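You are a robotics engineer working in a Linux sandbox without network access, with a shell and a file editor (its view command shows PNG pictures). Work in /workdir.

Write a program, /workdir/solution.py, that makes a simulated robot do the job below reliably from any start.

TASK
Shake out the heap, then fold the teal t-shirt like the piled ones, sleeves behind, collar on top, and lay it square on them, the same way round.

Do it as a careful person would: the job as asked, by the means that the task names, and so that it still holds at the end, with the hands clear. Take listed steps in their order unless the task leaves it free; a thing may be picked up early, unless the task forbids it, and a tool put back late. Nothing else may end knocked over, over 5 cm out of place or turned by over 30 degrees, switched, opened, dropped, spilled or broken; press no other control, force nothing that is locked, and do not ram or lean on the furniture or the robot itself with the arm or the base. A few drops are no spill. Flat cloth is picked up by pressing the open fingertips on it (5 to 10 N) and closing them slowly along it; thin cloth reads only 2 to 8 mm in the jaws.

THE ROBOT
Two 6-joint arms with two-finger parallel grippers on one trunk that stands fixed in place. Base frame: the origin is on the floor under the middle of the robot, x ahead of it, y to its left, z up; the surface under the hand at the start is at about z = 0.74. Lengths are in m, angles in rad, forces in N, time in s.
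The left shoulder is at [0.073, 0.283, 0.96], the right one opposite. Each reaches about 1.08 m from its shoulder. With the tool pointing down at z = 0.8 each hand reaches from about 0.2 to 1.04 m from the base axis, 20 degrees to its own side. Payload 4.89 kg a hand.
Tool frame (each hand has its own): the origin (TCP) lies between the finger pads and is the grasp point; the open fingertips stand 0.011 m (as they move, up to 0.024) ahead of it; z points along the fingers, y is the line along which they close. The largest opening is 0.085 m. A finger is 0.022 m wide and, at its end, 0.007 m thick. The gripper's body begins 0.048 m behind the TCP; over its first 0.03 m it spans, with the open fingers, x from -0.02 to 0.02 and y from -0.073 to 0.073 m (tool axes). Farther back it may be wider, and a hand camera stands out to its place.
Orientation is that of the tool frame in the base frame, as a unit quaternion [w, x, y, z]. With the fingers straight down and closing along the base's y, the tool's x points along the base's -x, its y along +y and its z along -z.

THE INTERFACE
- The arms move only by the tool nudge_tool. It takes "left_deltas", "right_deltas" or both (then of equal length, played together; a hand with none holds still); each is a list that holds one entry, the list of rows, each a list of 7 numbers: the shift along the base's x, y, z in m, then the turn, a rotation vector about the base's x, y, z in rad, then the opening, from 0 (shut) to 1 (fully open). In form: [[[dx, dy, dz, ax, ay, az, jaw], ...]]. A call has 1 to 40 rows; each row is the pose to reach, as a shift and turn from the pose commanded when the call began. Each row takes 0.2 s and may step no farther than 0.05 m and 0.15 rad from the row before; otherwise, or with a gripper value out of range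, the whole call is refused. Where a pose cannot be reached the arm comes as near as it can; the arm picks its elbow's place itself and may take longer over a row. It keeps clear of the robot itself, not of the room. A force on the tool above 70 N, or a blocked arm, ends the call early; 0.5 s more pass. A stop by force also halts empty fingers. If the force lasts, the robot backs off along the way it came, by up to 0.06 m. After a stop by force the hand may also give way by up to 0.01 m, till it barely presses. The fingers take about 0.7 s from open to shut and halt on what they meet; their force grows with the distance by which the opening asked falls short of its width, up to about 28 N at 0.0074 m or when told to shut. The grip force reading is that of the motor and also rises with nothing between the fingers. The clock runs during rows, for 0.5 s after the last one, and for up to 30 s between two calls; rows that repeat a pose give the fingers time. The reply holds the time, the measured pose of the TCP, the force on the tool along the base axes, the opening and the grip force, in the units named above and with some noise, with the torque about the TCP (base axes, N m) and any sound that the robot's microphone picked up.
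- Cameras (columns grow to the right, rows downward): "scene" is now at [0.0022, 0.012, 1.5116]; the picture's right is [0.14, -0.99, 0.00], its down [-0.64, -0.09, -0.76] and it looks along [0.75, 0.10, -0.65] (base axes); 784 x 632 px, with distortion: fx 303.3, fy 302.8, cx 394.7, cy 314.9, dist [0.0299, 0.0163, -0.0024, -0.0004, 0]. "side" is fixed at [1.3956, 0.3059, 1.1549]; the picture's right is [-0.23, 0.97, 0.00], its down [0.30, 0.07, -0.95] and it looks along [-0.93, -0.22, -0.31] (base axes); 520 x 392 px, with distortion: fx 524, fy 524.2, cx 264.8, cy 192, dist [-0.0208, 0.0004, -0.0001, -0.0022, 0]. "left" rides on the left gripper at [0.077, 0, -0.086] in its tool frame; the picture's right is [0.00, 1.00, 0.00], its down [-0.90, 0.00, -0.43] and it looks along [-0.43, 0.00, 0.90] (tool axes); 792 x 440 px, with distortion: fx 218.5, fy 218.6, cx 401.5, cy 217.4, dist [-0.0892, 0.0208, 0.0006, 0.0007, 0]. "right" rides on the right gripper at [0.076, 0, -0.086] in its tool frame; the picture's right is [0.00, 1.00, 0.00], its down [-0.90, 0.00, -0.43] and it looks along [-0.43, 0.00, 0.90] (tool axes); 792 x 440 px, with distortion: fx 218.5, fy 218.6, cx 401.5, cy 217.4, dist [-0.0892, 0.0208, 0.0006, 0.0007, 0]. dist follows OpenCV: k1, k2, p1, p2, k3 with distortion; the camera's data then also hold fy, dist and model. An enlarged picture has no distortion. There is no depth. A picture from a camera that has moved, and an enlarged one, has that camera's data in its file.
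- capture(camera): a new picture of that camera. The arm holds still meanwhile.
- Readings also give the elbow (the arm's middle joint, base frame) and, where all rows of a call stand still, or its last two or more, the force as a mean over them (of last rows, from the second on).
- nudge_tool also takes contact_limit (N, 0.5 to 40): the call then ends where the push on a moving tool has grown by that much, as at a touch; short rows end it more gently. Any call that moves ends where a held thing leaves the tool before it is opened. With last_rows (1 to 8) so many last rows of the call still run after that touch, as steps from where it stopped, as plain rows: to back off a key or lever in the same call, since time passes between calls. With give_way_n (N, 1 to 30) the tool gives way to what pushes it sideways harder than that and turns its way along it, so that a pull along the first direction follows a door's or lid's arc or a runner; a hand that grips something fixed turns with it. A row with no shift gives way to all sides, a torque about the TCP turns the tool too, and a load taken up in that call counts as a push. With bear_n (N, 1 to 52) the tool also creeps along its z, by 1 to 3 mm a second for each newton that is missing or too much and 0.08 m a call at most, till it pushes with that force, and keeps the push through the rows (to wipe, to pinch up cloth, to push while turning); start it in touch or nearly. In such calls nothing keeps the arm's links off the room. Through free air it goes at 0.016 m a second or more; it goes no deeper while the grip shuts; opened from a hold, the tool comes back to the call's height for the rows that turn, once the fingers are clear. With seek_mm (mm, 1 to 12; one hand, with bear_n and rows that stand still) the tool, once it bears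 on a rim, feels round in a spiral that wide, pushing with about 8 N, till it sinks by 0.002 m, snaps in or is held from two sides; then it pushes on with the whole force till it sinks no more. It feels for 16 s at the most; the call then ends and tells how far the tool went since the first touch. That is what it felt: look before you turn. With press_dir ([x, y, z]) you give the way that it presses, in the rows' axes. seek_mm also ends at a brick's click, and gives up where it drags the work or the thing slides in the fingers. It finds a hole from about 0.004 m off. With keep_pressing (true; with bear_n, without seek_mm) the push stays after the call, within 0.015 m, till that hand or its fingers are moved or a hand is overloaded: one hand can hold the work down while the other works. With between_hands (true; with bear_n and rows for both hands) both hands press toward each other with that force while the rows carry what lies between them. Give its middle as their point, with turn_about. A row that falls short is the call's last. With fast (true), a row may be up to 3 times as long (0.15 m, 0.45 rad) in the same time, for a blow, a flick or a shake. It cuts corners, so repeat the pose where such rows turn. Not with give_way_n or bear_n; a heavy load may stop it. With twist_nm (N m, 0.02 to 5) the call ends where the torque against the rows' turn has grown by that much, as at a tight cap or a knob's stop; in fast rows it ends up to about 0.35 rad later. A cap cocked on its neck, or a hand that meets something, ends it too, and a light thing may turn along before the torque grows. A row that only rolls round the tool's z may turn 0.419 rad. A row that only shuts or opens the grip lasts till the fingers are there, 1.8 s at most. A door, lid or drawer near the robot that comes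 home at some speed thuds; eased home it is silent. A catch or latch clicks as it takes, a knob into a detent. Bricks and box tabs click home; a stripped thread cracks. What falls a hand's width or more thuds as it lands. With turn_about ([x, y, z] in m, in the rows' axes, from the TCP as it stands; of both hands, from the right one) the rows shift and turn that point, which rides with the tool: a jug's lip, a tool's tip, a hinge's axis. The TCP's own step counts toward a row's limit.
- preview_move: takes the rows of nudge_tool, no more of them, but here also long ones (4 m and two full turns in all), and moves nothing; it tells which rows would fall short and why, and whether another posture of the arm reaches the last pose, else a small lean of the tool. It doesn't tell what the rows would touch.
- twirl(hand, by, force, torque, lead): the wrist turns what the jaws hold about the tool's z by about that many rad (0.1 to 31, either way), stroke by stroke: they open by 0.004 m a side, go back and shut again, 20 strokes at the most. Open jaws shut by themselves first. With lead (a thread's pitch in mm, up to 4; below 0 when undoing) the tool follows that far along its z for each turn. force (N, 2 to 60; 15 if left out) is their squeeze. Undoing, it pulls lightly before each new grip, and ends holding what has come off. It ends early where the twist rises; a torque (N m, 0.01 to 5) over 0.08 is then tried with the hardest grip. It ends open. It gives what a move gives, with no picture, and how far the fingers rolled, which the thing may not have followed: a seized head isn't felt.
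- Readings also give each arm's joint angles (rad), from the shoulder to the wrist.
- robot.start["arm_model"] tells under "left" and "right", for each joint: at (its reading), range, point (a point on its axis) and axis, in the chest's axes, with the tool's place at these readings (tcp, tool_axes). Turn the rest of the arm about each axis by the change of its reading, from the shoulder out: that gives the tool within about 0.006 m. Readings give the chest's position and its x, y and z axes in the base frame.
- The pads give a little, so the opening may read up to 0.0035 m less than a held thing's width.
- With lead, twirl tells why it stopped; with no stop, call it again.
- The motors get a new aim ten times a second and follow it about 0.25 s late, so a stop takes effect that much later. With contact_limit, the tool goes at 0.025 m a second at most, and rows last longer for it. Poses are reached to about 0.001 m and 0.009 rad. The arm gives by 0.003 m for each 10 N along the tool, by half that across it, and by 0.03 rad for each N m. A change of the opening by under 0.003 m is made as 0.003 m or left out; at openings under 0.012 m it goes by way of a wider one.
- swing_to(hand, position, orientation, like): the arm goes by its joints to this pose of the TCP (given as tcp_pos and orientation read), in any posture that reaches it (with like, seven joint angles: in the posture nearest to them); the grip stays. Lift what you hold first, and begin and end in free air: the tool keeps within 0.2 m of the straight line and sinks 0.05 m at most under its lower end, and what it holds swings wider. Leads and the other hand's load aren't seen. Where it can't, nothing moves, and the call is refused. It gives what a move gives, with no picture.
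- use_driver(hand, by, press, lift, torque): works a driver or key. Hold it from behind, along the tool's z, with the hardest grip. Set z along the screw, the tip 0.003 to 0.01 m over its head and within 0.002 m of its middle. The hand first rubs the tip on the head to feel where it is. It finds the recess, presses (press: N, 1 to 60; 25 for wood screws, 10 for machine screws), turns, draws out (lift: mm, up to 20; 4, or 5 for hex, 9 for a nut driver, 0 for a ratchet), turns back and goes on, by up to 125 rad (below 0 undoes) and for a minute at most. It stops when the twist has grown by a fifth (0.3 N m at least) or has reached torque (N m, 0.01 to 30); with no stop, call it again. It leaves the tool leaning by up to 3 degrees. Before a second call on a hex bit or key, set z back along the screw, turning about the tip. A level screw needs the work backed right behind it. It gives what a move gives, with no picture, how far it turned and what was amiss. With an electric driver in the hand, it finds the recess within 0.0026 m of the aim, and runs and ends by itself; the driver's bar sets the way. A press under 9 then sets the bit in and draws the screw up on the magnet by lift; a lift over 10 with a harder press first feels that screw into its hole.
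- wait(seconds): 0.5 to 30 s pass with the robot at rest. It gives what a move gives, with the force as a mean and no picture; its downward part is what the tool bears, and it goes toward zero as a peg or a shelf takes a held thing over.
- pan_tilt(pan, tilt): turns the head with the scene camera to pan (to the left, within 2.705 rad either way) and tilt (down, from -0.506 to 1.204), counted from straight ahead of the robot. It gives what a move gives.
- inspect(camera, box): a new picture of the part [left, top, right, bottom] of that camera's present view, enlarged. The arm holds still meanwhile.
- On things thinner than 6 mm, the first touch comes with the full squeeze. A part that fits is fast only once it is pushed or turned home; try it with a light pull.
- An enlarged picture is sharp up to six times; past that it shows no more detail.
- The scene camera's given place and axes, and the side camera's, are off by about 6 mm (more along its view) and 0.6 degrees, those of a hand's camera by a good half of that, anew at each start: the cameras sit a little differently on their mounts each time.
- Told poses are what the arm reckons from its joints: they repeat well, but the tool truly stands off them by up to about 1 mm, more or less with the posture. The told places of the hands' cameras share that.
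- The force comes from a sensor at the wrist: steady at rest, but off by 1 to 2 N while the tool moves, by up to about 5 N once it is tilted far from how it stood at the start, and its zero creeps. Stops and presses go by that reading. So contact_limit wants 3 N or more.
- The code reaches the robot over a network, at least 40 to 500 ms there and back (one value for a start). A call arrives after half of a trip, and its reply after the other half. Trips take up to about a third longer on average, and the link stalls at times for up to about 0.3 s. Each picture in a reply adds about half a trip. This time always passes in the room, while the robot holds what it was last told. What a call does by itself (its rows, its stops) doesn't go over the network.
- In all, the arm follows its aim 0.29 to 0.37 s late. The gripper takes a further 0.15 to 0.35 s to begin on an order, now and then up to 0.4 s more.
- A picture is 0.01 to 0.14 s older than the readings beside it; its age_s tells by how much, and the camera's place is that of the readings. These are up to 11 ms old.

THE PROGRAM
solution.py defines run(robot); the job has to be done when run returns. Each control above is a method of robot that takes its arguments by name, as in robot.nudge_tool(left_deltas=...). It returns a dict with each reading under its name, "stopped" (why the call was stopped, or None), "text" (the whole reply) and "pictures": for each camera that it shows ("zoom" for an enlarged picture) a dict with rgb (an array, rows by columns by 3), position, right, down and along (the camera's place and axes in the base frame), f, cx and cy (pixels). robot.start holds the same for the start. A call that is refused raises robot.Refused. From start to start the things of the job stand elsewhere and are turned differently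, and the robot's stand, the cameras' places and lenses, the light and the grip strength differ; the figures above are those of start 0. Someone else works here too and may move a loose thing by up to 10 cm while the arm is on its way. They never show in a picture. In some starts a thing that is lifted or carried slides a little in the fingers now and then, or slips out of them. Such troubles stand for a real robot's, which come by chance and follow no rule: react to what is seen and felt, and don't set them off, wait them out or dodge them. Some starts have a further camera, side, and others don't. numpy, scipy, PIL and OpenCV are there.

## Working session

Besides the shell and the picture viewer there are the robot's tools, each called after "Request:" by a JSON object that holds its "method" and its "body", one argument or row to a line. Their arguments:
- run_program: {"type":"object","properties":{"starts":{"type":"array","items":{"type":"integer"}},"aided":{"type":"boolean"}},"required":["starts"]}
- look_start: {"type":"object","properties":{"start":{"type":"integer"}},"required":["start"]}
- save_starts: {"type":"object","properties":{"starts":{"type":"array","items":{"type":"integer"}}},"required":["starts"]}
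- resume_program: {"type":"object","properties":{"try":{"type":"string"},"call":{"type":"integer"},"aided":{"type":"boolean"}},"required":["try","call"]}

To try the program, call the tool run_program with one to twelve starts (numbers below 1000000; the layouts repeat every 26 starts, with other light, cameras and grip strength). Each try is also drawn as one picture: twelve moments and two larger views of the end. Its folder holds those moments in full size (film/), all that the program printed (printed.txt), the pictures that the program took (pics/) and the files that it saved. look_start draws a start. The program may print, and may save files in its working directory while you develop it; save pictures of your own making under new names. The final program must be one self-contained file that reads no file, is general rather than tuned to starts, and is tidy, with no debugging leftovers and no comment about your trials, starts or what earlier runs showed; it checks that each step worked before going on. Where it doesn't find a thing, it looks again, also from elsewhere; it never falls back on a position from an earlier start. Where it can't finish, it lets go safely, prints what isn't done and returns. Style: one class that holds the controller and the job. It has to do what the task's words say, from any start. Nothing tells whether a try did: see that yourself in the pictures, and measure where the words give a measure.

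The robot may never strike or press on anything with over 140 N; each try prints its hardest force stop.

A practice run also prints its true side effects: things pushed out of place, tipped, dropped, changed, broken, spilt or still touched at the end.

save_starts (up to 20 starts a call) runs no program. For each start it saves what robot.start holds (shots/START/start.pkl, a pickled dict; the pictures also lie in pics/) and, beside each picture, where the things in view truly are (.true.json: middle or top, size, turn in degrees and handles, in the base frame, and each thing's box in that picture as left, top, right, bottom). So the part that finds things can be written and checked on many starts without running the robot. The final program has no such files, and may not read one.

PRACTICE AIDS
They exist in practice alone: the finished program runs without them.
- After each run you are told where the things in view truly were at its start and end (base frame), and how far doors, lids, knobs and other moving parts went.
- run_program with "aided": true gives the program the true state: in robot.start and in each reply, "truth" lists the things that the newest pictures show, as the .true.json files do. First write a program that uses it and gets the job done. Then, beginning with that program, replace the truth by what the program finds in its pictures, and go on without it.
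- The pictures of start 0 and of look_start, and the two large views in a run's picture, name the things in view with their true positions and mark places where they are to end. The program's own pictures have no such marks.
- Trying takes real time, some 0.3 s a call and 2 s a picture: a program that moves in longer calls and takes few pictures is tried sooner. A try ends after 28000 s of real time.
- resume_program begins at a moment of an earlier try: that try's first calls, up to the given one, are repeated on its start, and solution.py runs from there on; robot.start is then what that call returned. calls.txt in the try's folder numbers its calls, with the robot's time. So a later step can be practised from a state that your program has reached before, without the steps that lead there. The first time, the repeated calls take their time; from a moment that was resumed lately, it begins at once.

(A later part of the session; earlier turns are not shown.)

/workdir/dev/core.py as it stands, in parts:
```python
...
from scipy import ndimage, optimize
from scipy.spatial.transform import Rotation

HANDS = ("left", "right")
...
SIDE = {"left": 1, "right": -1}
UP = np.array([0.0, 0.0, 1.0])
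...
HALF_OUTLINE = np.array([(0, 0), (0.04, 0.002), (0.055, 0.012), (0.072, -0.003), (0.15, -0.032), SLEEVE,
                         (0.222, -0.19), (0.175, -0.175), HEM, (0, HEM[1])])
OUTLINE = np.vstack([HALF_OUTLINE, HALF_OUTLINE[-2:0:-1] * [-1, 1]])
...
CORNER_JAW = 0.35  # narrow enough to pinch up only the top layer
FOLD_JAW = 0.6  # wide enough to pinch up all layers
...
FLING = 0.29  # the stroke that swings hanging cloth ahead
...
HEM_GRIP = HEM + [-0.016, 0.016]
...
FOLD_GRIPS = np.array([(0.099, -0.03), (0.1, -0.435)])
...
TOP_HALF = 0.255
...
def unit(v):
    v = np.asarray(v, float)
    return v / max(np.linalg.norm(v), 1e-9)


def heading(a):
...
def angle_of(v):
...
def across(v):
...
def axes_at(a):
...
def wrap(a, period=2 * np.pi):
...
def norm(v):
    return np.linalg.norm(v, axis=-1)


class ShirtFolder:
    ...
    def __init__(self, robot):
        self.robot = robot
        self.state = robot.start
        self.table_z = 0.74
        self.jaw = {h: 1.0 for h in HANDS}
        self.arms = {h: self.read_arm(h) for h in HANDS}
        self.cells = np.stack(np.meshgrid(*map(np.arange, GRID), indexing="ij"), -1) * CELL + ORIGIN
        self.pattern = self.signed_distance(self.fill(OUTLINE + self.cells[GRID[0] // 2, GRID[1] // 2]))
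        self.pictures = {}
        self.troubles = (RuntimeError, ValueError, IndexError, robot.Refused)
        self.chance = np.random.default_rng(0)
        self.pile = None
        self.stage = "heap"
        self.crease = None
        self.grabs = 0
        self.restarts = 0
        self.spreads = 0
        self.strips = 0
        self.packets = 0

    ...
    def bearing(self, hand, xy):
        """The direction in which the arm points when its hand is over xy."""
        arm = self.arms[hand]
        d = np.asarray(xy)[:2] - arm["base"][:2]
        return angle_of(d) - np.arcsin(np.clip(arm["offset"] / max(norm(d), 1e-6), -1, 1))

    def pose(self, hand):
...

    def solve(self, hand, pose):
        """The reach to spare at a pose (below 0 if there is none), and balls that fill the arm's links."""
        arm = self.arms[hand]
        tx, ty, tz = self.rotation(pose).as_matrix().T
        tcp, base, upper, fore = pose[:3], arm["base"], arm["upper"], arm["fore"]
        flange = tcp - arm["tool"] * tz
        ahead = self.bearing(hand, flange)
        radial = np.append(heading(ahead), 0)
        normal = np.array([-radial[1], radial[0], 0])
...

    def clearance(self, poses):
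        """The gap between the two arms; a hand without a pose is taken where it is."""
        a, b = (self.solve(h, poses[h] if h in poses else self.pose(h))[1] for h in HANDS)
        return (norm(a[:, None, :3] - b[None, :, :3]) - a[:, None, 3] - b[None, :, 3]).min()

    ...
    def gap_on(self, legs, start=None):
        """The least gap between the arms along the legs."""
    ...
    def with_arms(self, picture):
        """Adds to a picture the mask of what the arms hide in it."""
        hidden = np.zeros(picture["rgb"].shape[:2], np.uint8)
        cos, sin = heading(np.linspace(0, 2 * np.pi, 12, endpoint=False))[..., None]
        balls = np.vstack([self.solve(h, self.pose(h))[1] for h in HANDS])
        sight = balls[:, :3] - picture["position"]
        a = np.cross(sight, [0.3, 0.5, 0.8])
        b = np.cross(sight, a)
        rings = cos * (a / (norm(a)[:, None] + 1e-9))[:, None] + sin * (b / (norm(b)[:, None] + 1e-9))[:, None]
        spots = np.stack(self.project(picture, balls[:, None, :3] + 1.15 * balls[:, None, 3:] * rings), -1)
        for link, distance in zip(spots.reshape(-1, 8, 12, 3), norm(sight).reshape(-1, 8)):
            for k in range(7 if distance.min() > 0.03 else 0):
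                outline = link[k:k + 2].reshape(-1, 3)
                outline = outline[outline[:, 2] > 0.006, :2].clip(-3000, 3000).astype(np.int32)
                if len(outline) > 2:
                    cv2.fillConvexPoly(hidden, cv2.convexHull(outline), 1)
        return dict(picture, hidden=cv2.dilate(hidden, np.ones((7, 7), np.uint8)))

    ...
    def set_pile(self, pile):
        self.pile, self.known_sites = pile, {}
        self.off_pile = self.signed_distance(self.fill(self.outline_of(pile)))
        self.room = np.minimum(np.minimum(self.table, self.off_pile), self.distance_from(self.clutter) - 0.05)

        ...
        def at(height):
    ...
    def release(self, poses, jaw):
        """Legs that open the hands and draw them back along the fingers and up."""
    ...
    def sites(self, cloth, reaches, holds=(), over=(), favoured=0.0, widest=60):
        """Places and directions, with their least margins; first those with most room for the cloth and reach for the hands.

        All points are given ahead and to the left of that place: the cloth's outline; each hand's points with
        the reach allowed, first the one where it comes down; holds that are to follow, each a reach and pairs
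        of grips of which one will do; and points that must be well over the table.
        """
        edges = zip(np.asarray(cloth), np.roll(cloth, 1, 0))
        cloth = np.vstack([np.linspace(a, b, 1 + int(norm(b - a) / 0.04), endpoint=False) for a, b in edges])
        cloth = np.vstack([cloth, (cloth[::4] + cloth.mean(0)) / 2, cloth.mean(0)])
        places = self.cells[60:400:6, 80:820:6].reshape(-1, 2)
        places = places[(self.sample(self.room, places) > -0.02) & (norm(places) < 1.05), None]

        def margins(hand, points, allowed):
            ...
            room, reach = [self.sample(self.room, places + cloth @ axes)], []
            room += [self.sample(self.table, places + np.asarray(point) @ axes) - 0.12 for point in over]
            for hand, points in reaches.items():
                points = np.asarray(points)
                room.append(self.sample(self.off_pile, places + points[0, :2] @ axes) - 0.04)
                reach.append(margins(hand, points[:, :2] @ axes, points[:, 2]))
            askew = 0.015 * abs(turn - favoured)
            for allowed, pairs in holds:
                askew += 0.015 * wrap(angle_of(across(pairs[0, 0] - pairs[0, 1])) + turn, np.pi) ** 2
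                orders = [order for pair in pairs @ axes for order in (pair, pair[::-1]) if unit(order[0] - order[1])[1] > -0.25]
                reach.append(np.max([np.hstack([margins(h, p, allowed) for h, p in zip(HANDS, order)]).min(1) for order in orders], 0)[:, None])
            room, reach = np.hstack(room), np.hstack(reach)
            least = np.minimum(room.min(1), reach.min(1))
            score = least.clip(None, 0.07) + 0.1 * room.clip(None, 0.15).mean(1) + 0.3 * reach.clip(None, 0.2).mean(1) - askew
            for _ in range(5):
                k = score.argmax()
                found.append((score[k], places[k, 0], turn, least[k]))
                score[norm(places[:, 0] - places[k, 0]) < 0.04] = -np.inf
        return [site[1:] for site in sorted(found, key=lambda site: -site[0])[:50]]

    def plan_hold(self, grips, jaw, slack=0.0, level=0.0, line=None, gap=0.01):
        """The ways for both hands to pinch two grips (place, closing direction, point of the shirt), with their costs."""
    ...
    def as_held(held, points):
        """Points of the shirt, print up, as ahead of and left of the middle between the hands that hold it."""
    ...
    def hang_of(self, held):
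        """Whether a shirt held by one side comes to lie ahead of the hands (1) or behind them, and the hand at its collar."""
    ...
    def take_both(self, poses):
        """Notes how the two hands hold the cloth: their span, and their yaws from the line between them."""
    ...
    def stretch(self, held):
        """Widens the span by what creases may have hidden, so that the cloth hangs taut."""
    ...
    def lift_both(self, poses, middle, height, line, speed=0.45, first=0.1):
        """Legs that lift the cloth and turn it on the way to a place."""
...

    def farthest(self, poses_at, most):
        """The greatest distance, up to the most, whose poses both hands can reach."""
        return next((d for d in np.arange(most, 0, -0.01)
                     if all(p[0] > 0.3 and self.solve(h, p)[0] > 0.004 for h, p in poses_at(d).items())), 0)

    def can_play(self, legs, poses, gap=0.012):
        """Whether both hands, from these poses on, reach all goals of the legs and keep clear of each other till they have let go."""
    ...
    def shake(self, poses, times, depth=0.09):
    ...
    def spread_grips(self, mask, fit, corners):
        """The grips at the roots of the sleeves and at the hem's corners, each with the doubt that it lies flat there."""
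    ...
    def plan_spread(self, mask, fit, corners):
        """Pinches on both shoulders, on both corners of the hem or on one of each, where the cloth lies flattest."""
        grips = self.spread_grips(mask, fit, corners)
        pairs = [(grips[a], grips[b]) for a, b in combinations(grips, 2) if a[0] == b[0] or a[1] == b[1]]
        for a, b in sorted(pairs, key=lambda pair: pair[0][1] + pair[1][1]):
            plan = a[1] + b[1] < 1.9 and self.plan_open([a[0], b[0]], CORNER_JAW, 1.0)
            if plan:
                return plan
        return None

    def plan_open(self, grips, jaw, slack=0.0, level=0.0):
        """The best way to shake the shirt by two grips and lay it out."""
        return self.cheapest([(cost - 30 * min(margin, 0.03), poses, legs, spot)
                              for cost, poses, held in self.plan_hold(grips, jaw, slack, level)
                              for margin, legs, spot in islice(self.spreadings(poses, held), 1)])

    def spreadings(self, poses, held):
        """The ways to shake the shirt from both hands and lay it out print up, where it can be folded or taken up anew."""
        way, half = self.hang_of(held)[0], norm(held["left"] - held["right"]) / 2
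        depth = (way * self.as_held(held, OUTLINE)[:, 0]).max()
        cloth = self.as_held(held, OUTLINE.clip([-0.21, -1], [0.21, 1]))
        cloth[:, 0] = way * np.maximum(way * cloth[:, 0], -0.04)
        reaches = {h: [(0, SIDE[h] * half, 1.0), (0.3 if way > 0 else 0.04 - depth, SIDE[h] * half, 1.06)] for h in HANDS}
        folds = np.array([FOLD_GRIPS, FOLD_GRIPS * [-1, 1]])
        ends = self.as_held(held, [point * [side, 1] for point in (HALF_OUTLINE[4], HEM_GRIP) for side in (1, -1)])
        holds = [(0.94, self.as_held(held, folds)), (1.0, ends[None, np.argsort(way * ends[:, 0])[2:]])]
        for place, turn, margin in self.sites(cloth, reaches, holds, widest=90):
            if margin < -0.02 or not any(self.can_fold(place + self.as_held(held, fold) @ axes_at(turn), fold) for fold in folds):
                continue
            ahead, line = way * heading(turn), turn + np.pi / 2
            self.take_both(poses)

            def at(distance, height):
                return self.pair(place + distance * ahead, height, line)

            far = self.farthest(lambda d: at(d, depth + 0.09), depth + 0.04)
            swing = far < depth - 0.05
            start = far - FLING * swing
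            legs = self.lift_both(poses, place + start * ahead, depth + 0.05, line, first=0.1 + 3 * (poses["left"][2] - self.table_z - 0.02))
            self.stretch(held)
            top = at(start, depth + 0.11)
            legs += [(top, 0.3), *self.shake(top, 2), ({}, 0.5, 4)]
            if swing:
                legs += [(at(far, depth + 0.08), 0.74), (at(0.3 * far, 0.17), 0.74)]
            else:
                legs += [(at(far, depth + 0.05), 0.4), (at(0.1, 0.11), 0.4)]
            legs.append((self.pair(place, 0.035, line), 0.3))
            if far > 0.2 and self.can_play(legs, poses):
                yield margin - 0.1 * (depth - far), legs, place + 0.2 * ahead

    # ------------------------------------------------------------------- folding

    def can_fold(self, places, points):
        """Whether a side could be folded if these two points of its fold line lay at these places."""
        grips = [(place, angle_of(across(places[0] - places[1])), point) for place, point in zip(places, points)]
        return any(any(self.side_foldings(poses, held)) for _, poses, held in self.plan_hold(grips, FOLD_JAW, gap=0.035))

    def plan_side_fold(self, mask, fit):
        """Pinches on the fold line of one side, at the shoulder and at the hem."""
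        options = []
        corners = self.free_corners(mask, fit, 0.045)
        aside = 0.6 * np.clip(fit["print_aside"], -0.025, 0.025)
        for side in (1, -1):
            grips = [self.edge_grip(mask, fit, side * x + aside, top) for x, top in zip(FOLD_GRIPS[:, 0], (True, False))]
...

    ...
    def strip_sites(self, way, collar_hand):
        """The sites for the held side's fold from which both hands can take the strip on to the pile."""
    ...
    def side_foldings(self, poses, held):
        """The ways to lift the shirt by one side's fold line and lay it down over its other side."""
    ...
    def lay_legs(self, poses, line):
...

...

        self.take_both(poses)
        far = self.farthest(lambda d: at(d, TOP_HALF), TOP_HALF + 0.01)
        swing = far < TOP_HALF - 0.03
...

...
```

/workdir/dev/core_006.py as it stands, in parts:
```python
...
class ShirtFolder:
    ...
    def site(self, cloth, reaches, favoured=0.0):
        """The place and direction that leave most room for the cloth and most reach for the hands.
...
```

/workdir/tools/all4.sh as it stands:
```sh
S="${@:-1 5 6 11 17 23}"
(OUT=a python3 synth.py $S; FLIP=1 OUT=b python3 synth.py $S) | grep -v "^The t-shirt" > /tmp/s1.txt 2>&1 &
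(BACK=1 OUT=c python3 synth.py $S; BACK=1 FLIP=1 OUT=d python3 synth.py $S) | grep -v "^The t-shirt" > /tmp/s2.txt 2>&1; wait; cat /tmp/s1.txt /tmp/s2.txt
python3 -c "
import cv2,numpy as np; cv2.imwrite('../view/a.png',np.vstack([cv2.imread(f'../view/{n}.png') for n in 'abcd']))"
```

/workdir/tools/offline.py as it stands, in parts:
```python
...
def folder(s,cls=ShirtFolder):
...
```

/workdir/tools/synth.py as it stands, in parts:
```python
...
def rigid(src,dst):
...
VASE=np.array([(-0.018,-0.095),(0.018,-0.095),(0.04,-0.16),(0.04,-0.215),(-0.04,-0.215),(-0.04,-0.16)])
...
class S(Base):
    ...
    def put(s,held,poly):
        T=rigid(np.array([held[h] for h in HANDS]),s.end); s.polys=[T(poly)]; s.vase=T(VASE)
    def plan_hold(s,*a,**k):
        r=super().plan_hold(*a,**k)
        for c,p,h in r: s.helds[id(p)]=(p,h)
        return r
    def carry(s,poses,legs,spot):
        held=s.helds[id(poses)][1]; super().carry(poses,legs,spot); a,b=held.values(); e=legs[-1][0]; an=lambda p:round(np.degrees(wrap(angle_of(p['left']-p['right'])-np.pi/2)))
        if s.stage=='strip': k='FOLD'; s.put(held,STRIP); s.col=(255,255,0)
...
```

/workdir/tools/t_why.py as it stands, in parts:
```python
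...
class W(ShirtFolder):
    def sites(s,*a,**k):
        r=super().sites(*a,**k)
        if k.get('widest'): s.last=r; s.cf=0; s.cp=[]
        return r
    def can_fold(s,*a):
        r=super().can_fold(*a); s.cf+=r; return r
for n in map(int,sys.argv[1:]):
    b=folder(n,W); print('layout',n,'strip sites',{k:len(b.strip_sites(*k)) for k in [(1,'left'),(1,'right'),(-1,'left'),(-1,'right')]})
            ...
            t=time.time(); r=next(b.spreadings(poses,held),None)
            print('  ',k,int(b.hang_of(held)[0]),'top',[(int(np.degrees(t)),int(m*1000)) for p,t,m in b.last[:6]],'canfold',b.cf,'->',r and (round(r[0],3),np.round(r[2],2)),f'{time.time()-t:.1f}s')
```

```bash
cd /workdir/dev; python3 - <<'E'
s=open('core.py').read()
def rep(a,b,cnt=1):
    global s
    assert s.count(a)>=1,a
    s=s.replace(a,b,cnt)
rep('''holds that are to follow, each a reach and pairs
        of grips of which one will do; and points that must be well over the table.''','''holds that are to follow, each a reach and pairs
        of grips (left, right) of which one will do; and points that must be well over the table.''')
rep('''                askew += 0.015 * wrap(angle_of(across(pairs[0, 0] - pairs[0, 1])) + turn, np.pi) ** 2
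                orders = [order for pair in pairs @ axes for order in (pair, pair[::-1]) if unit(order[0] - order[1])[1] > -0.25]
                reach.append(np.max([np.hstack([margins(h, p, allowed) for h, p in zip(HANDS, order)]).min(1) for order in orders], 0)[:, None])
''','''                askew += 0.015 * wrap(angle_of(across(pairs[0][0] - pairs[0][1])) + turn, np.pi) ** 2
                best = np.full(len(places), -1.0)
                for pair in pairs @ axes:
                    if unit(pair[0] - pair[1])[1] > -0.25:
                        best = np.maximum(best, np.hstack([margins(h, p, allowed) for h, p in zip(HANDS, pair)]).min(1))
                reach.append(best[:, None])
''')
rep('''        folds = np.array([FOLD_GRIPS, FOLD_GRIPS * [-1, 1]])
        ends = self.as_held(held, [point * [side, 1] for point in (HALF_OUTLINE[4], HEM_GRIP) for side in (1, -1)])
        holds = [(0.94, self.as_held(held, folds)), (1.0, ends[None, np.argsort(way * ends[:, 0])[2:]])]
        for place, turn, margin in self.sites(cloth, reaches, holds, widest=90):
            if margin < -0.02 or not any(self.can_fold(place + self.as_held(held, fold) @ axes_at(turn), fold) for fold in folds):
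''','''        folds = [FOLD_GRIPS * [side, 1] for side in (1, -1)]
        orders = [order for fold in folds for order in (fold, fold[::-1]) if self.strip_sites(*self.hang_of(dict(zip(HANDS, order))))]
        ends = self.as_held(held, [point * [side, 1] for point in (HALF_OUTLINE[4], HEM_GRIP) for side in (1, -1)])
        ends = ends[np.argsort(way * ends[:, 0])[2:]]
        holds = [(0.94, self.as_held(held, orders)), (1.02, np.array([ends, ends[::-1]]))]
        for place, turn, margin in self.sites(cloth, reaches, holds, widest=90):
            if margin < -0.03 or not any(self.can_fold(place + self.as_held(held, fold) @ axes_at(turn), fold) for fold in folds):
''')
open('core.py','w').write(s)
E
cd ../tools; sed -i 's/s.last=r; s.cf=0; s.cp=\[\]/s.last=r; s.cf=0; s.cp=[]/' t_why.py; python3 - <<'E'
s=open('t_why.py').read()
s=s.replace("for n in map","""    def can_play(s,legs,poses,gap=0.012):
        r=super().can_play(legs,poses,gap)
        if sys._getframe(1).f_code.co_name=='spreadings' and not r: s.cp.append((int(1000*min(s.solve(h,p)[0] for leg in legs for h,p in leg[0].items())),int(1000*s.gap_on(legs,poses)),int(1000*s.gap_on(s.release(legs[-1][0],0.4),legs[-1][0]))))
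        return r
for n in map""").replace("f'{time.time()-t:.1f}s')","f'{time.time()-t:.1f}s',b.cp[:6])")
open('t_why.py','w').write(s)
E
python3 t_why.py 5 23
```

```text
layout 5 strip sites {(1, 'left'): 0, (1, 'right'): 6, (-1, 'left'): 0, (-1, 'right'): 6}
   sh -1 top [(-59, 52), (-50, 39), (-50, 36), (-59, 39), (-70, 42), (-40, 26)] canfold 17 -> (0.005, array([0.65, 0.35])) 2.6s [(5, -51, 137), (9, -45, 120), (5, -44, 166), (8, -72, 110), (5, -52, 111), (7, -29, 164)]
   sh 1 top [(-10, 38), (-10, 21), (-10, 17), (-10, 14), (-10, 4), (0, 13)] canfold 0 -> None 0.6s []
   hem 1 top [(-59, 46), (-50, 39), (-50, 36), (-59, 40), (-40, 23), (-40, 23)] canfold 1 -> (0.051, array([0.74, 0.32])) 0.4s []
   hem -1 top [(-10, 21), (-10, 6), (-10, 6), (-10, -8), (-10, -5), (0, 0)] canfold 0 -> None 0.5s []
   spL 1 top [(-90, -29), (80, -51), (-80, -40), (-80, -49), (-90, -43), (80, -61)] canfold 0 -> None 0.4s []
   spL -1 top [(-29, 48), (-20, 37), (-29, 43), (-40, 52), (-40, 49), (-29, 36)] canfold 9 -> (0.026, array([0.75, 0.35])) 1.7s [(8, -86, 162), (6, -61, 196), (7, -89, 152), (1, -91, 107), (7, -100, 135), (6, -84, 172)]
   spR -1 top [(-90, -44), (-80, -58), (-80, -66), (-80, -63), (-90, -54), (-80, -72)] canfold 0 -> None 0.2s []
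   spR 1 top [(-20, 63), (-10, 48), (-20, 52), (-29, 54), (-29, 53), (-20, 43)] canfold 1 -> (0.064, array([0.65, 0.52])) 0.4s []
layout 23 strip sites {(1, 'left'): 6, (1, 'right'): 0, (-1, 'left'): 4, (-1, 'right'): 0}
   sh -1 top [(59, 38), (59, 25), (50, 14), (50, 13), (50, 13), (70, 23)] canfold 19 -> None 4.2s [(5, -55, 130), (6, -78, 104), (5, -79, 90), (6, -98, 75), (7, -33, 129), (5, -42, 108)]
   sh 1 top [(10, 5), (10, 0), (10, 2), (10, -8), (0, -8), (10, -14)] canfold 0 -> None 0.4s []
   hem 1 top [(59, 25), (50, 16), (50, 15), (59, 22), (50, 11), (59, 14)] canfold 1 -> (0.029, array([ 0.76, -0.34])) 0.3s []
   hem -1 top [(10, 3), (10, -11), (10, -15), (10, -26), (10, -25), (0, -27)] canfold 0 -> None 0.4s []
   spL 1 top [(20, 24), (20, 26), (10, 12), (0, 8), (29, 24), (10, 18)] canfold 1 -> (0.014, array([ 0.86, -0.32])) 0.5s []
   spL -1 top [(80, -56), (80, -58), (80, -66), (90, -53), (80, -71), (80, -65)] canfold 0 -> None 0.2s []
   spR -1 top [(20, 16), (10, 3), (29, 18), (20, 8), (29, 18), (29, 13)] canfold 1 -> (0.02, array([ 0.77, -0.34])) 0.3s []
   spR 1 top [(80, -48), (90, -43), (80, -53), (90, -48), (90, -54), (-80, -66)] canfold 0 -> None 0.2s []
```

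```bash
cd /workdir/dev; python3 - <<'E'
s=open('core.py').read()
def rep(a,b,cnt=1):
    global s
    assert s.count(a)>=1,a
    s=s.replace(a,b,cnt)
rep('''    def farthest(self, poses_at, most):
        """The greatest distance, up to the most, whose poses both hands can reach."""
        return next((d for d in np.arange(most, 0, -0.01)
                     if all(p[0] > 0.3 and self.solve(h, p)[0] > 0.004 for h, p in poses_at(d).items())), 0)
''','''    def farthest(self, poses_at, most, gap):
        """The greatest distance, up to the most, whose poses both hands can take with a gap between the arms."""
        for distance in np.arange(most, 0, -0.015):
            poses = poses_at(distance)
            if all(p[0] > 0.3 and self.solve(h, p)[0] > 0.004 for h, p in poses.items()) and self.clearance(poses) > gap:
                return distance
        return 0
''')
rep("at(d, depth + 0.09), depth + 0.04)","at(d, depth + 0.08), depth + 0.04, 0.03)")
rep("at(d, TOP_HALF), TOP_HALF + 0.01)","at(d, TOP_HALF), TOP_HALF + 0.01, 0.0)")
rep('''        """Pinches on both shoulders, on both corners of the hem or on one of each, where the cloth lies flattest."""
        grips = self.spread_grips(mask, fit, corners)
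        pairs = [(grips[a], grips[b]) for a, b in combinations(grips, 2) if a[0] == b[0] or a[1] == b[1]]
        for a, b in sorted(pairs, key=lambda pair: pair[0][1] + pair[1][1]):
            plan = a[1] + b[1] < 1.9 and self.plan_open([a[0], b[0]], CORNER_JAW, 1.0)
            if plan:
                return plan
        return None
''','''        """Pinches on both shoulders, on both corners of the hem or on one of each, where the cloth lies flattest.

        Where there is no room to lay the shirt print up from these grips, it is laid print down for the next ones.
        """
        grips = self.spread_grips(mask, fit, corners)
        options = [(grips[a][1] + grips[b][1] + 0.7 * (face < 0), face, (grips[a][0], grips[b][0]))
                   for a, b in combinations(grips, 2) if a[0] == b[0] or a[1] == b[1] for face in (1, -1)]
        for doubt, face, pair in sorted(options, key=lambda option: option[0]):
            plan = doubt < 1.9 and self.plan_open([(xy, closing, point * [face, 1]) for xy, closing, point in pair], CORNER_JAW, 1.0)
            if plan:
                return plan
        return None
''')
open('core.py','w').write(s)
E
cd ../tools; python3 - <<'E'
s=open('synth.py').read()
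s=s.replace("T=rigid(np.array([held[h] for h in HANDS]),s.end); s.polys=[T(poly)]; s.vase=T(VASE)","""T=rigid(np.array([held[h] for h in HANDS]),s.end); s.polys=[T(poly)]; s.vase=T(VASE)
        f=getattr(s,'lastfit',None); s.lastfit=None
        if f is not None and ((s.start[0]-f['origin'])@f['axes'][0])*(1 if f['front'] else -1)*held['left'][0]<0: s.vase=None; s.out.append('down:')
    def fit(s,*a):
        s.lastfit=super().fit(*a); return s.lastfit""")
s=s.replace("held=s.helds[id(poses)][1]; super().carry","held=s.helds[id(poses)][1]; s.start=[poses[h][:2] for h in HANDS]; super().carry")
open('synth.py','w').write(s)
E
bash all4.sh 5 23 2>&1 | cut -c1-300; BAD=1 NS=2 python3 synth.py 0 1 5 6 9 23 | cut -c1-400;  TEE=1 BACK=1 python3 synth.py 0 1 5 6 9 23 | cut -c1-400; TEE=1 python3 synth.py 0 1 5 6 9 23 | cut -c1-400
```

```text
5 122 cpu7 diag down: shA(38,-60)~ down: hem(-60,-60) spA(26,-30)~ FOLD(-33,20) lay0.122/0.036
23 126 cpu8 diag down: shA(27,60)~ down: hem(60,60) spA(-26,20) FOLD(24,-20) lay0.121/0.025~
(198, 630, 3)
5 121 cpu8 diag down: shA(-38,-60)~ down: hem(-60,-60) spA(26,-30)~ FOLD(-33,20) lay0.122/0.036
23 128 cpu7 diag down: shA(-49,60)~ down: hem(60,60) spA(-26,20) FOLD(24,-20) lay0.121/0.025~
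(198, 630, 3)
5 91 cpu4 diag shA(38,-60)~ FOLD(30,20) lay0.122/0.036
23 96 cpu5 diag shA(27,60)~ FOLD(-30,-20) lay0.121/0.025~
(198, 630, 3)
5 90 cpu4 diag shA(-38,-60)~ FOLD(30,20) lay0.122/0.036
23 97 cpu5 diag shA(-49,60)~ FOLD(-30,-20) lay0.121/0.025~
(198, 630, 3)
The t-shirt is shaken out, folded and lies on the pile.
0 189 cpu9 diag sh(38,-60) hemA(-60,-60)~ FOLD(30,-10) lay0.121/0.018 offA(5,-60) undo(30,0) spA(3,-20) FOLD(-24,10) lay0.122/0.031
The t-shirt is shaken out, folded and lies on the pile.
1 191 cpu9 diag sh(38,-40) hemA(-39,-30) FOLD(60,-10) <<pinch reach 0.001 clear 0.009 L749>> <<put_down reach 0.007 clear 0.009 L792>> lay0.134/0.009 offA(-45,-50) undo(40,0) spA(3,-10) FOLD(-14,30) lay0.122/0.024
The t-shirt is shaken out, folded and lies on the pile.
5 203 cpu11 diag down: shA(38,-60)~ down: hem(-60,-60) spA(26,-30)~ FOLD(-33,20) lay0.122/0.036 offA(-4,-60)~ undo(30,-10) spA(-7,-30)~ FOLD(-33,20) lay0.122/0.036
The t-shirt is shaken out, folded and lies on the pile.
6 189 cpu9 diag sh(38,-50) hemA(-49,-50) FOLD(40,-20) lay0.118/0.034 offA(-42,-50) undo(40,0) spA(3,0) FOLD(-4,30) lay0.122/0.028
The t-shirt is shaken out, folded and lies on the pile.
9 212 cpu23 diag sh(38,-20) hemA(-19,-60)~ FOLD(30,-20) lay0.122/0.018~ PULL diag sh(38,-20) hemA(-19,-60)~ FOLD(30,-20) lay0.122/0.018~
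The t-shirt is shaken out, folded and lies on the pile.
23 217 cpu14 diag down: shA(27,60)~ down: hem(60,60) spA(-26,20) FOLD(24,-20) lay0.121/0.025~ offA(-87,60)~ undo(-30,10) spA(7,20) FOLD(24,-20) lay0.121/0.025~
(198, 1890, 3)
The t-shirt is shaken out, folded and lies on the pile.
0 90 cpu6 diag hemA(0,-60)~ FOLD(30,-10) lay0.121/0.018
The t-shirt is shaken out, folded and lies on the pile.
1 93 cpu5 diag hemA(0,-30) FOLD(60,-10) <<pinch reach 0.001 clear 0.009 L749>> <<put_down reach 0.007 clear 0.009 L792>> lay0.134/0.009
The t-shirt is shaken out, folded and lies on the pile.
5 108 cpu6 diag down: hem(0,-60) spA(26,-30)~ FOLD(-33,20) lay0.122/0.036
The t-shirt is shaken out, folded and lies on the pile.
6 93 cpu5 diag hemA(0,-50)~ FOLD(40,-20) lay0.118/0.034
The t-shirt is shaken out, folded and lies on the pile.
9 91 cpu16 diag hemA(0,-60)~ FOLD(30,-20) lay0.122/0.018~
The t-shirt is shaken out, folded and lies on the pile.
23 113 cpu6 diag down: hem(-10,60) spA(-26,20) FOLD(24,-20) lay0.121/0.025~
(198, 1890, 3)
The t-shirt is shaken out, folded and lies on the pile.
0 91 cpu5 diag hem(0,-60) FOLD(30,10) lay0.122/0.031
The t-shirt is shaken out, folded and lies on the pile.
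1 88 cpu5 diag hem(0,-40) FOLD(50,30) lay0.122/0.024
The t-shirt is shaken out, folded and lies on the pile.
5 91 cpu4 diag hem(0,-60) FOLD(30,20) lay0.122/0.036
The t-shirt is shaken out, folded and lies on the pile.
6 89 cpu4 diag hem(0,-50)~ FOLD(40,30) lay0.122/0.028
The t-shirt is shaken out, folded and lies on the pile.
9 90 cpu16 diag hem(0,80)~ FOLD(-10,-20) lay0.122/0.018~
The t-shirt is shaken out, folded and lies on the pile.
23 98 cpu5 diag hem(-10,60) FOLD(-30,-20) lay0.121/0.025~
(198, 1890, 3)
```

```bash
cd /workdir/dev; python3 - <<'E'
s=open('core.py').read()
def rep(a,b,cnt=1):
    global s
    assert s.count(a)>=1,a
    s=s.replace(a,b,cnt)
def between(a,b,new):
    global s
    i=s.index(a); j=s.index(b,i); s=s[:i]+new+s[j:]
between('    def spreadings(','    # ------------------------------------------------------------------- folding','''    def open_sites(self, held, lead):
        """The sites where the held shirt can lie open, be folded or taken up anew, and the hands can start so far off."""
        way, half = self.hang_of(held)[0], norm(held["left"] - held["right"]) / 2
        cloth = self.as_held(held, OUTLINE.clip([-0.21, -1], [0.21, 1]))
        cloth[:, 0] = way * np.maximum(way * cloth[:, 0], -0.04)
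        reaches = {h: [(0, SIDE[h] * half, 1.0), (way * lead, SIDE[h] * half, 1.05)] for h in HANDS}
        folds = [FOLD_GRIPS * [side, 1] for side in (1, -1)]
        orders = [order for fold in folds for order in (fold, fold[::-1]) if self.strip_sites(*self.hang_of(dict(zip(HANDS, order))))]
        ends = self.as_held(held, [point * [side, 1] for point in (HALF_OUTLINE[4], HEM_GRIP) for side in (1, -1)])
        ends = ends[np.argsort(way * ends[:, 0])[2:]]
        holds = [(0.94, self.as_held(held, orders)), (1.02, np.array([ends, ends[::-1]]))]
        return self.sites(cloth, reaches, holds, widest=90) if orders else []

    def spreadings(self, poses, held):
        """The ways to shake the shirt from both hands and lay it out print up; it is swung out if the hands cannot start far enough."""
        way = self.hang_of(held)[0]
        depth = (way * self.as_held(held, OUTLINE)[:, 0]).max()
        for lead, least in ((depth - 0.04, -0.005), (0.26, -0.03)):
            for place, turn, margin in self.open_sites(held, lead):
                if margin < least:
                    continue
                ahead, line = way * heading(turn), turn + np.pi / 2
                self.take_both(poses)

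                def at(distance, height):
                    return self.pair(place + distance * ahead, height, line)

                far = self.farthest(lambda d: at(d, depth + 0.07), depth + 0.04, 0.03)
                if far < lead - 0.02 or not self.can_fold(held, place, turn):
                    continue
                swing = far < depth - 0.06
                start = far - FLING * swing
                legs = self.lift_both(poses, place + start * ahead, depth + 0.05, line, first=0.04 + 3 * (poses["left"][2] - self.table_z))
                self.stretch(held)
                top = at(start, depth + 0.1)
                legs += [(top, 0.3), *self.shake(top, 2), ({}, 0.5, 4)]
                if swing:
                    legs += [(at(far, depth + 0.07), 0.74), (at(0.3 * far, 0.17), 0.74)]
                else:
                    legs += [(at(far, depth + 0.05), 0.4), (at(0.1, 0.11), 0.4)]
                legs.append((self.pair(place, 0.035, line), 0.3))
                if self.can_play(legs, poses):
                    yield margin - 0.1 * (depth - far), legs, place + 0.2 * ahead

''')
between('    def can_fold(','    def plan_side_fold(','''    def can_fold(self, held, place, turn):
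        """Whether a side could be folded if the held shirt were laid at a site."""
        for side in (1, -1):
            grips = [(place + self.as_held(held, p) @ axes_at(turn), turn + angle_of(self.as_held(held, p) - self.as_held(held, p + [1, 0])), p)
                     for p in FOLD_GRIPS * [side, 1]]
            if any(any(self.side_foldings(*hold[1:])) for hold in self.plan_hold(grips, FOLD_JAW, gap=0.035)):
                return True
        return False

''')
rep('''        self.pile, self.known_sites = pile, {}
''','''        if self.pile is None or norm(pile["middle"] - self.pile["middle"]) > 0.01:
            self.known_sites = {}
        self.pile = pile
''')
rep('''        self.pile = None
''','''        self.pile = None
        self.known_sites = {}
''')
open('core.py','w').write(s)
E
cd ../tools; BAD=1 NS=2 python3 -m cProfile -s tottime synth.py 0 9 | cut -c1-300 | head -40
```

```text
The t-shirt is shaken out, folded and lies on the pile.
0 191 cpu12 diag sh(38,-60) hemA(-60,-50) FOLD(40,-10) lay0.121/0.018 offA(5,-60) undo(30,0) spA(3,-20) FOLD(-24,10) lay0.122/0.031
The t-shirt is shaken out, folded and lies on the pile.
9 216 cpu31 diag sh(38,-20) hemA(-19,20) FOLD(-70,20) lay0.122/0.014~ PULL diag sh(38,-20) hemA(-19,20) FOLD(-70,20) lay0.122/0.014~
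(198, 630, 3)
         17621246 function calls (17579587 primitive calls) in 43.901 seconds

   Ordered by: internal time

   ncalls  tottime  percall  cumtime  percall filename:lineno(function)
    57814    8.347    0.000   28.416    0.000 core.py:146(solve)
   115628    2.781    0.000    9.130    0.000 numeric.py:1556(cross)
   135005    2.608    0.000    2.608    0.000 {method 'reduce' of 'numpy.ufunc' objects}
    63653    2.369    0.000    2.369    0.000 core.py:126(rotation)
   710069    2.287    0.000    3.595    0.000 numeric.py:1420(normalize_axis_tuple)
   355019    1.639    0.000    5.965    0.000 numeric.py:1482(moveaxis)
    61102    1.471    0.000    1.939    0.000 _index_tricks_impl.py:344(__getitem__)
   170796    1.396    0.000    3.879    0.000 _linalg.py:2623(norm)
       26    1.236    0.048    5.277    0.203 core.py:826(sites)
     5701    1.171    0.000    9.032    0.002 core.py:180(clearance)
   153984    1.080    0.000    1.112    0.000 _methods.py:98(_clip)
    58567    1.053    0.000    1.600    0.000 function_base.py:26(linspace)
     2230    0.997    0.000    2.431    0.001 core.py:277(sample)
     2438    0.706    0.000    0.707    0.000 core.py:273(to_cell)
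     5894    0.660    0.000    2.254    0.000 core.py:596(misfit)
     5972    0.660    0.000   18.874    0.003 core.py:185(aim)
    66205    0.587    0.000    2.656    0.000 core.py:130(bearing)
     5905    0.493    0.000    0.493    0.000 {built-in method scipy.ndimage._nd_image.geometric_transform}
2521174/2519864    0.472    0.000    0.472    0.000 {built-in method builtins.len}
  1420138    0.459    0.000    0.660    0.000 numeric.py:1469(<genexpr>)
   292461    0.422    0.000    0.422    0.000 {method 'astype' of 'numpy.ndarray' objects}
  1387702    0.421    0.000    0.421    0.000 {built-in method builtins.isinstance}
   448324    0.373    0.000    0.373    0.000 {built-in method numpy.array}
   148335    0.341    0.000    1.579    0.000 fromnumeric.py:2241(clip)
    57814    0.338    0.000    0.586    0.000 _function_base_impl.py:5661(append)
  1081963    0.316    0.000    0.316    0.000 {built-in method numpy.lib.array_utils.normalize_axis_index}
    70067    0.316    0.000    1.080    0.000 core.py:58(unit)
    79828    0.306    0.000    0.388    0.000 core.py:63(heading)
   412917    0.293    0.000    0.293    0.000 {method 'transpose' of 'numpy.ndarray' objects}
   133715    0.286    0.000    0.917    0.000 {method 'clip' of 'numpy.generic' objects}
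```

```bash
cd /workdir/dev; python3 - <<'E'
import re
s=open('core.py').read()
def rep(a,b,cnt=1):
    global s
    assert s.count(a)>=1,a
    s=s.replace(a,b,cnt)
def between(a,b,new):
    global s
    i=s.index(a); j=s.index(b,i); s=s[:i]+new+s[j:]
between('    def solve(','    def clearance(','''    def posture(self, hand, pose):
        """The tool's axes at a pose, the normal of the arm's plane, the way of its last link, and its wrist."""
        arm = self.arms[hand]
        cos, sin = heading(pose[3])
        tx, ty, tz = (cv2.Rodrigues(np.array([pose[5], -pose[4], 0]))[0] @ [[-cos, -sin, 0], [-sin, cos, 0], [0, 0, -1]]).T
        flange = pose[:3] - arm["tool"] * tz
        cos, sin = heading(self.bearing(hand, flange))
        normal = np.array([-sin, cos, 0])
        link = unit([-tz[2] * cos, -tz[2] * sin, tz[0] * cos + tz[1] * sin])
        return tx, ty, tz, normal, link, flange - arm["wrist"] * link - arm["offset"] * normal

    def spare(self, hand, pose):
        """The reach to spare at a pose; below 0 if there is none."""
        arm = self.arms[hand]
        tx, ty, tz, normal, link, wrist = self.posture(hand, pose)
        radial = -across(normal)
        return min(arm["upper"] + arm["fore"] - 0.012 - norm(wrist - arm["base"]), (wrist - arm["base"])[:2] @ radial - 0.12,
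                   0.92 - abs(tz @ normal), 2.98 - max(abs(np.arctan2(link @ ty, -link @ tx)), abs(pose[3] - angle_of(radial))))

    def balls(self, hand, pose):
        """Balls that fill the arm's links at a pose."""
        arm = self.arms[hand]
        tx, ty, tz, normal, link, wrist = self.posture(hand, pose)
        tcp, base, upper, fore = pose[:3], arm["base"], arm["upper"], arm["fore"]
        flange, side, radial = tcp - arm["tool"] * tz, arm["offset"] * normal, np.append(-across(normal), 0)
        length = norm(wrist - base)
        bend = np.arccos(np.clip((upper ** 2 + length ** 2 - fore ** 2) / (2 * upper * length), -1, 1))
        rise = np.arctan2((wrist - base)[2], (wrist - base) @ radial) + bend
        elbow = base + upper * (np.cos(rise) * radial + np.sin(rise) * UP)
        spread = (0.03 + 0.025 * pose[6]) * ty
        tips = (0.004 + 0.0425 * pose[6]) * ty
        links = [(base, base + 1.25 * side, 0.07), (base + side, elbow + side, 0.062),
                 (elbow + 1.25 * side, elbow, 0.07), (elbow, wrist, 0.052),
                 (wrist - 0.1 * side, wrist + side, 0.05), (wrist + side - 0.02 * link, flange, 0.05),
                 (flange - 0.015 * tz, tcp - 0.088 * tz, 0.044),
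                 (tcp - 0.08 * tz, tcp + 0.077 * tx - 0.086 * tz, 0.025)]
        for sign in (1, -1):
            links += [(tcp - 0.1 * tz + 0.4 * sign * spread, tcp - 0.05 * tz + sign * spread, 0.024),
                      (tcp - 0.04 * tz + sign * tips, tcp + 0.005 * tz + sign * tips, 0.014)]
        a, b, radius = map(np.array, zip(*links))
        centres = a[:, None] + np.arange(8)[:, None] / 7 * (b - a)[:, None]
        return np.column_stack([centres.reshape(-1, 3), np.repeat(radius, 8)])

''')
rep('''        a, b = (self.solve(h, poses[h] if h in poses else self.pose(h))[1] for h in HANDS)
        return (norm(a[:, None, :3] - b[None, :, :3]) - a[:, None, 3] - b[None, :, 3]).min()''','''        a, b = (self.balls(h, poses[h] if h in poses else self.pose(h)) for h in HANDS)
        return (cdist(a[:, :3], b[:, :3]) - a[:, None, 3] - b[None, :, 3]).min()''')
rep("self.solve(h, self.pose(h))[1]","self.balls(h, self.pose(h))")
s=re.sub(r"self\.solve\(([^\n]*?)\)\[0\]",r"self.spare(\1)",s)
rep("from scipy.spatial.transform","from scipy.spatial.distance import cdist\nfrom scipy.spatial.transform")
rep('''    return np.linalg.norm(v, axis=-1)''','''    return np.sqrt(np.square(v).sum(-1))''')
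rep("max(np.linalg.norm(v), 1e-9)","max(norm(v), 1e-9)")
rep("np.arcsin(np.clip(arm[\"offset\"] / max(norm(d), 1e-6), -1, 1))","np.arcsin(arm[\"offset\"] / max(norm(d), abs(arm[\"offset\"])))")
assert 'self.solve' not in s
open('core.py','w').write(s)
E
cd ../tools; sed -i -E 's/(s|b)\.solve\(([a-z]+,[a-z]+)\)\[0\]/\1.spare(\2)/g' synth.py t_why.py; python3 - <<'E'
from offline import *
import core_013
a=folder(0); b=folder(0,core_013.ShirtFolder); r=np.random.default_rng(0); e=[]
for k in range(2000):
    p=np.r_[r.uniform(.3,1.1),r.uniform(-.6,.6),r.uniform(.75,1.3),r.uniform(-3,3),r.uniform(-.8,.8,2),r.random()]; h=HANDS[k%2]
    s,B=b.solve(h,p); e.append((abs(s-a.spare(h,p)),np.abs(B-a.balls(h,p)).max()))
print(np.max(e,0))
E
BAD=1 NS=2 python3 synth.py 0 9 | cut -c1-300
```

```text
[0.    0.001]
The t-shirt is shaken out, folded and lies on the pile.
0 191 cpu5 diag sh(38,-60) hemA(-60,-50) FOLD(40,-10) lay0.121/0.018 offA(5,-60) undo(30,0) spA(3,-20) FOLD(-24,10) lay0.122/0.031
The t-shirt is shaken out, folded and lies on the pile.
9 216 cpu10 diag sh(38,-20) hemA(-19,20) FOLD(-70,20) lay0.122/0.014~ PULL diag sh(38,-20) hemA(-19,20) FOLD(-70,20) lay0.122/0.014~
(198, 630, 3)
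```

```bash
cd /workdir/tools; python3 - <<'E'
from offline import *
for n in range(26):
    b=folder(n); p=b.pile; c=heading(p['turn']); top=p['top']-.74; fold=p['middle']-c*(TOP_HALF/2-0.023)
    out=[]
    for sgn in (1,-1):
        line=p['turn']+sgn*np.pi/2
        if abs(wrap(line-np.pi/2))>1.9: continue
        line=np.pi/2+wrap(line-np.pi/2)
        best=None
        for tw in [(a,bb) for a in (np.pi/2,-np.pi/2) for bb in (np.pi/2,-np.pi/2)]:
            pass
        b.span=0.12; b.twist={'left':-np.pi,'right':0.0}
        at=lambda d,h:b.pair(fold+d*c,top+h,line)
        out.append((int(np.degrees(line-np.pi/2)),[round(b.farthest(lambda d:at(d,h),0.3,-1),3) for h in (0.255,0.15,0.06)]))
    print(n,np.round(p['middle'],2),int(np.degrees(wrap(p['turn']))),out)
E
```

```text
0 [ 0.67 -0.17] 4 [(4, [0.3, 0.3, 0.3])]
1 [ 0.5  -0.09] -45 [(-45, [0.3, 0.3, 0.3])]
2 [ 0.47 -0.21] -6 [(-6, [0.3, 0.3, 0.3])]
3 [ 0.5  -0.22] 4 [(4, [0.3, 0.3, 0.3])]
4 [ 0.62 -0.16] 0 [(0, [0.3, 0.3, 0.3])]
5 [0.41 0.13] -4 [(-4, [0.3, 0.3, 0.3])]
6 [0.53 0.08] -42 [(-42, [0.3, 0.3, 0.3])]
7 [ 0.55 -0.25] 4 [(4, [0.3, 0.3, 0.3])]
8 [ 0.6  -0.32] -4 [(-4, [0.3, 0.3, 0.3])]
9 [ 0.69 -0.49] -12 [(-12, [0.09, 0.09, 0.09])]
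10 [ 0.66 -0.16] -4 [(-4, [0.3, 0.3, 0.3])]
11 [0.56 0.06] -40 [(-40, [0.3, 0.3, 0.3])]
12 [ 0.53 -0.27] 0 [(0, [0.3, 0.3, 0.3])]
13 [ 0.51 -0.2 ] -6 [(-6, [0.3, 0.3, 0.3])]
14 [ 0.58 -0.27] 0 [(0, [0.3, 0.3, 0.3])]
15 [ 0.51 -0.32] 0 [(0, [0.3, 0.3, 0.3])]
16 [ 0.57 -0.2 ] 6 [(6, [0.3, 0.3, 0.3])]
17 [0.57 0.13] -47 [(-47, [0.3, 0.3, 0.3])]
18 [ 0.56 -0.26] 5 [(5, [0.3, 0.3, 0.3])]
19 [ 0.57 -0.27] 0 [(0, [0.3, 0.3, 0.3])]
20 [ 0.56 -0.36] 8 [(8, [0.3, 0.3, 0.3])]
21 [ 0.57 -0.27] 8 [(8, [0.3, 0.3, 0.3])]
22 [ 0.56 -0.27] 4 [(4, [0.3, 0.3, 0.3])]
23 [ 0.42 -0.21] -87 [(-87, [0.18, 0.18, 0.18]), (93, [0.3, 0.3, 0.3])]
24 [ 0.52 -0.21] -4 [(-4, [0.3, 0.3, 0.3])]
25 [ 0.55 -0.39] 2 [(2, [0.3, 0.3, 0.3])]
```

```bash
cd /workdir; ls; ls dev tools runs | head -150; wc -l dev/core.py dev/dbg.py solution.py
```

```text
dev
pics
runs
shots
solution.py
start0
tools
view
dev:
__pycache__
base.py
base_old.py
core.py
core_006.py
core_007.py
core_008.py
core_011.py
core_013.py
dbg.py
keys.pkl
layouts.pkl

runs:
003_start19
003_start2
004_start12
004_start13
004_start19
004_start2
004_start22
004_start3
005_start0
005_start1
005_start12
005_start13
005_start19
005_start2
005_start20
005_start22
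005_start23
005_start3
005_start5
005_start9
006_start12
006_start14
006_start15
006_start18
006_start19
006_start20
006_start21
006_start22
006_start24
006_start25
006_start7
006_start8
007_start0
007_start10
007_start13
007_start17
007_start2
007_start20
007_start22
007_start23
007_start35
007_start5
007_start6
007_start9
008_start0
008_start10
008_start11
008_start13
008_start17
008_start2
008_start20
008_start23
008_start35
008_start5
008_start6
008_start9
009_start0
010_start0
011_start0
012_start1067
012_start108
012_start137
012_start2008
012_start257
012_start26016
012_start3137
012_start393
012_start52038
012_start57
012_start7809
012_start89
013_start1323
013_start15614
013_start210
013_start2600
013_start266
013_start305
013_start411
013_start4161
013_start529
013_start78011
013_start797
013_start9365

tools:
all4.sh
big.py
cam.py
col.py
crop.py
feas.py
lay2.py
layouts.py
meas.py
mock.py
offline.py
ov.py
ov2.py
sheet.py
show.py
story.py
synth.py
t_body.py
t_clear.py
t_corners.py
t_diag.py
t_end.py
t_fit.py
t_grip.py
t_line.py
t_loc.py
t_moved.py
t_neck.py
t_pack.py
t_pile.py
t_print.py
t_reach.py
t_sites.py
t_spread.py
t_states.py
t_strip.py
t_table.py
t_why.py
 1367 dev/core.py
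  118 dev/dbg.py
   46 solution.py
 1531 total
```

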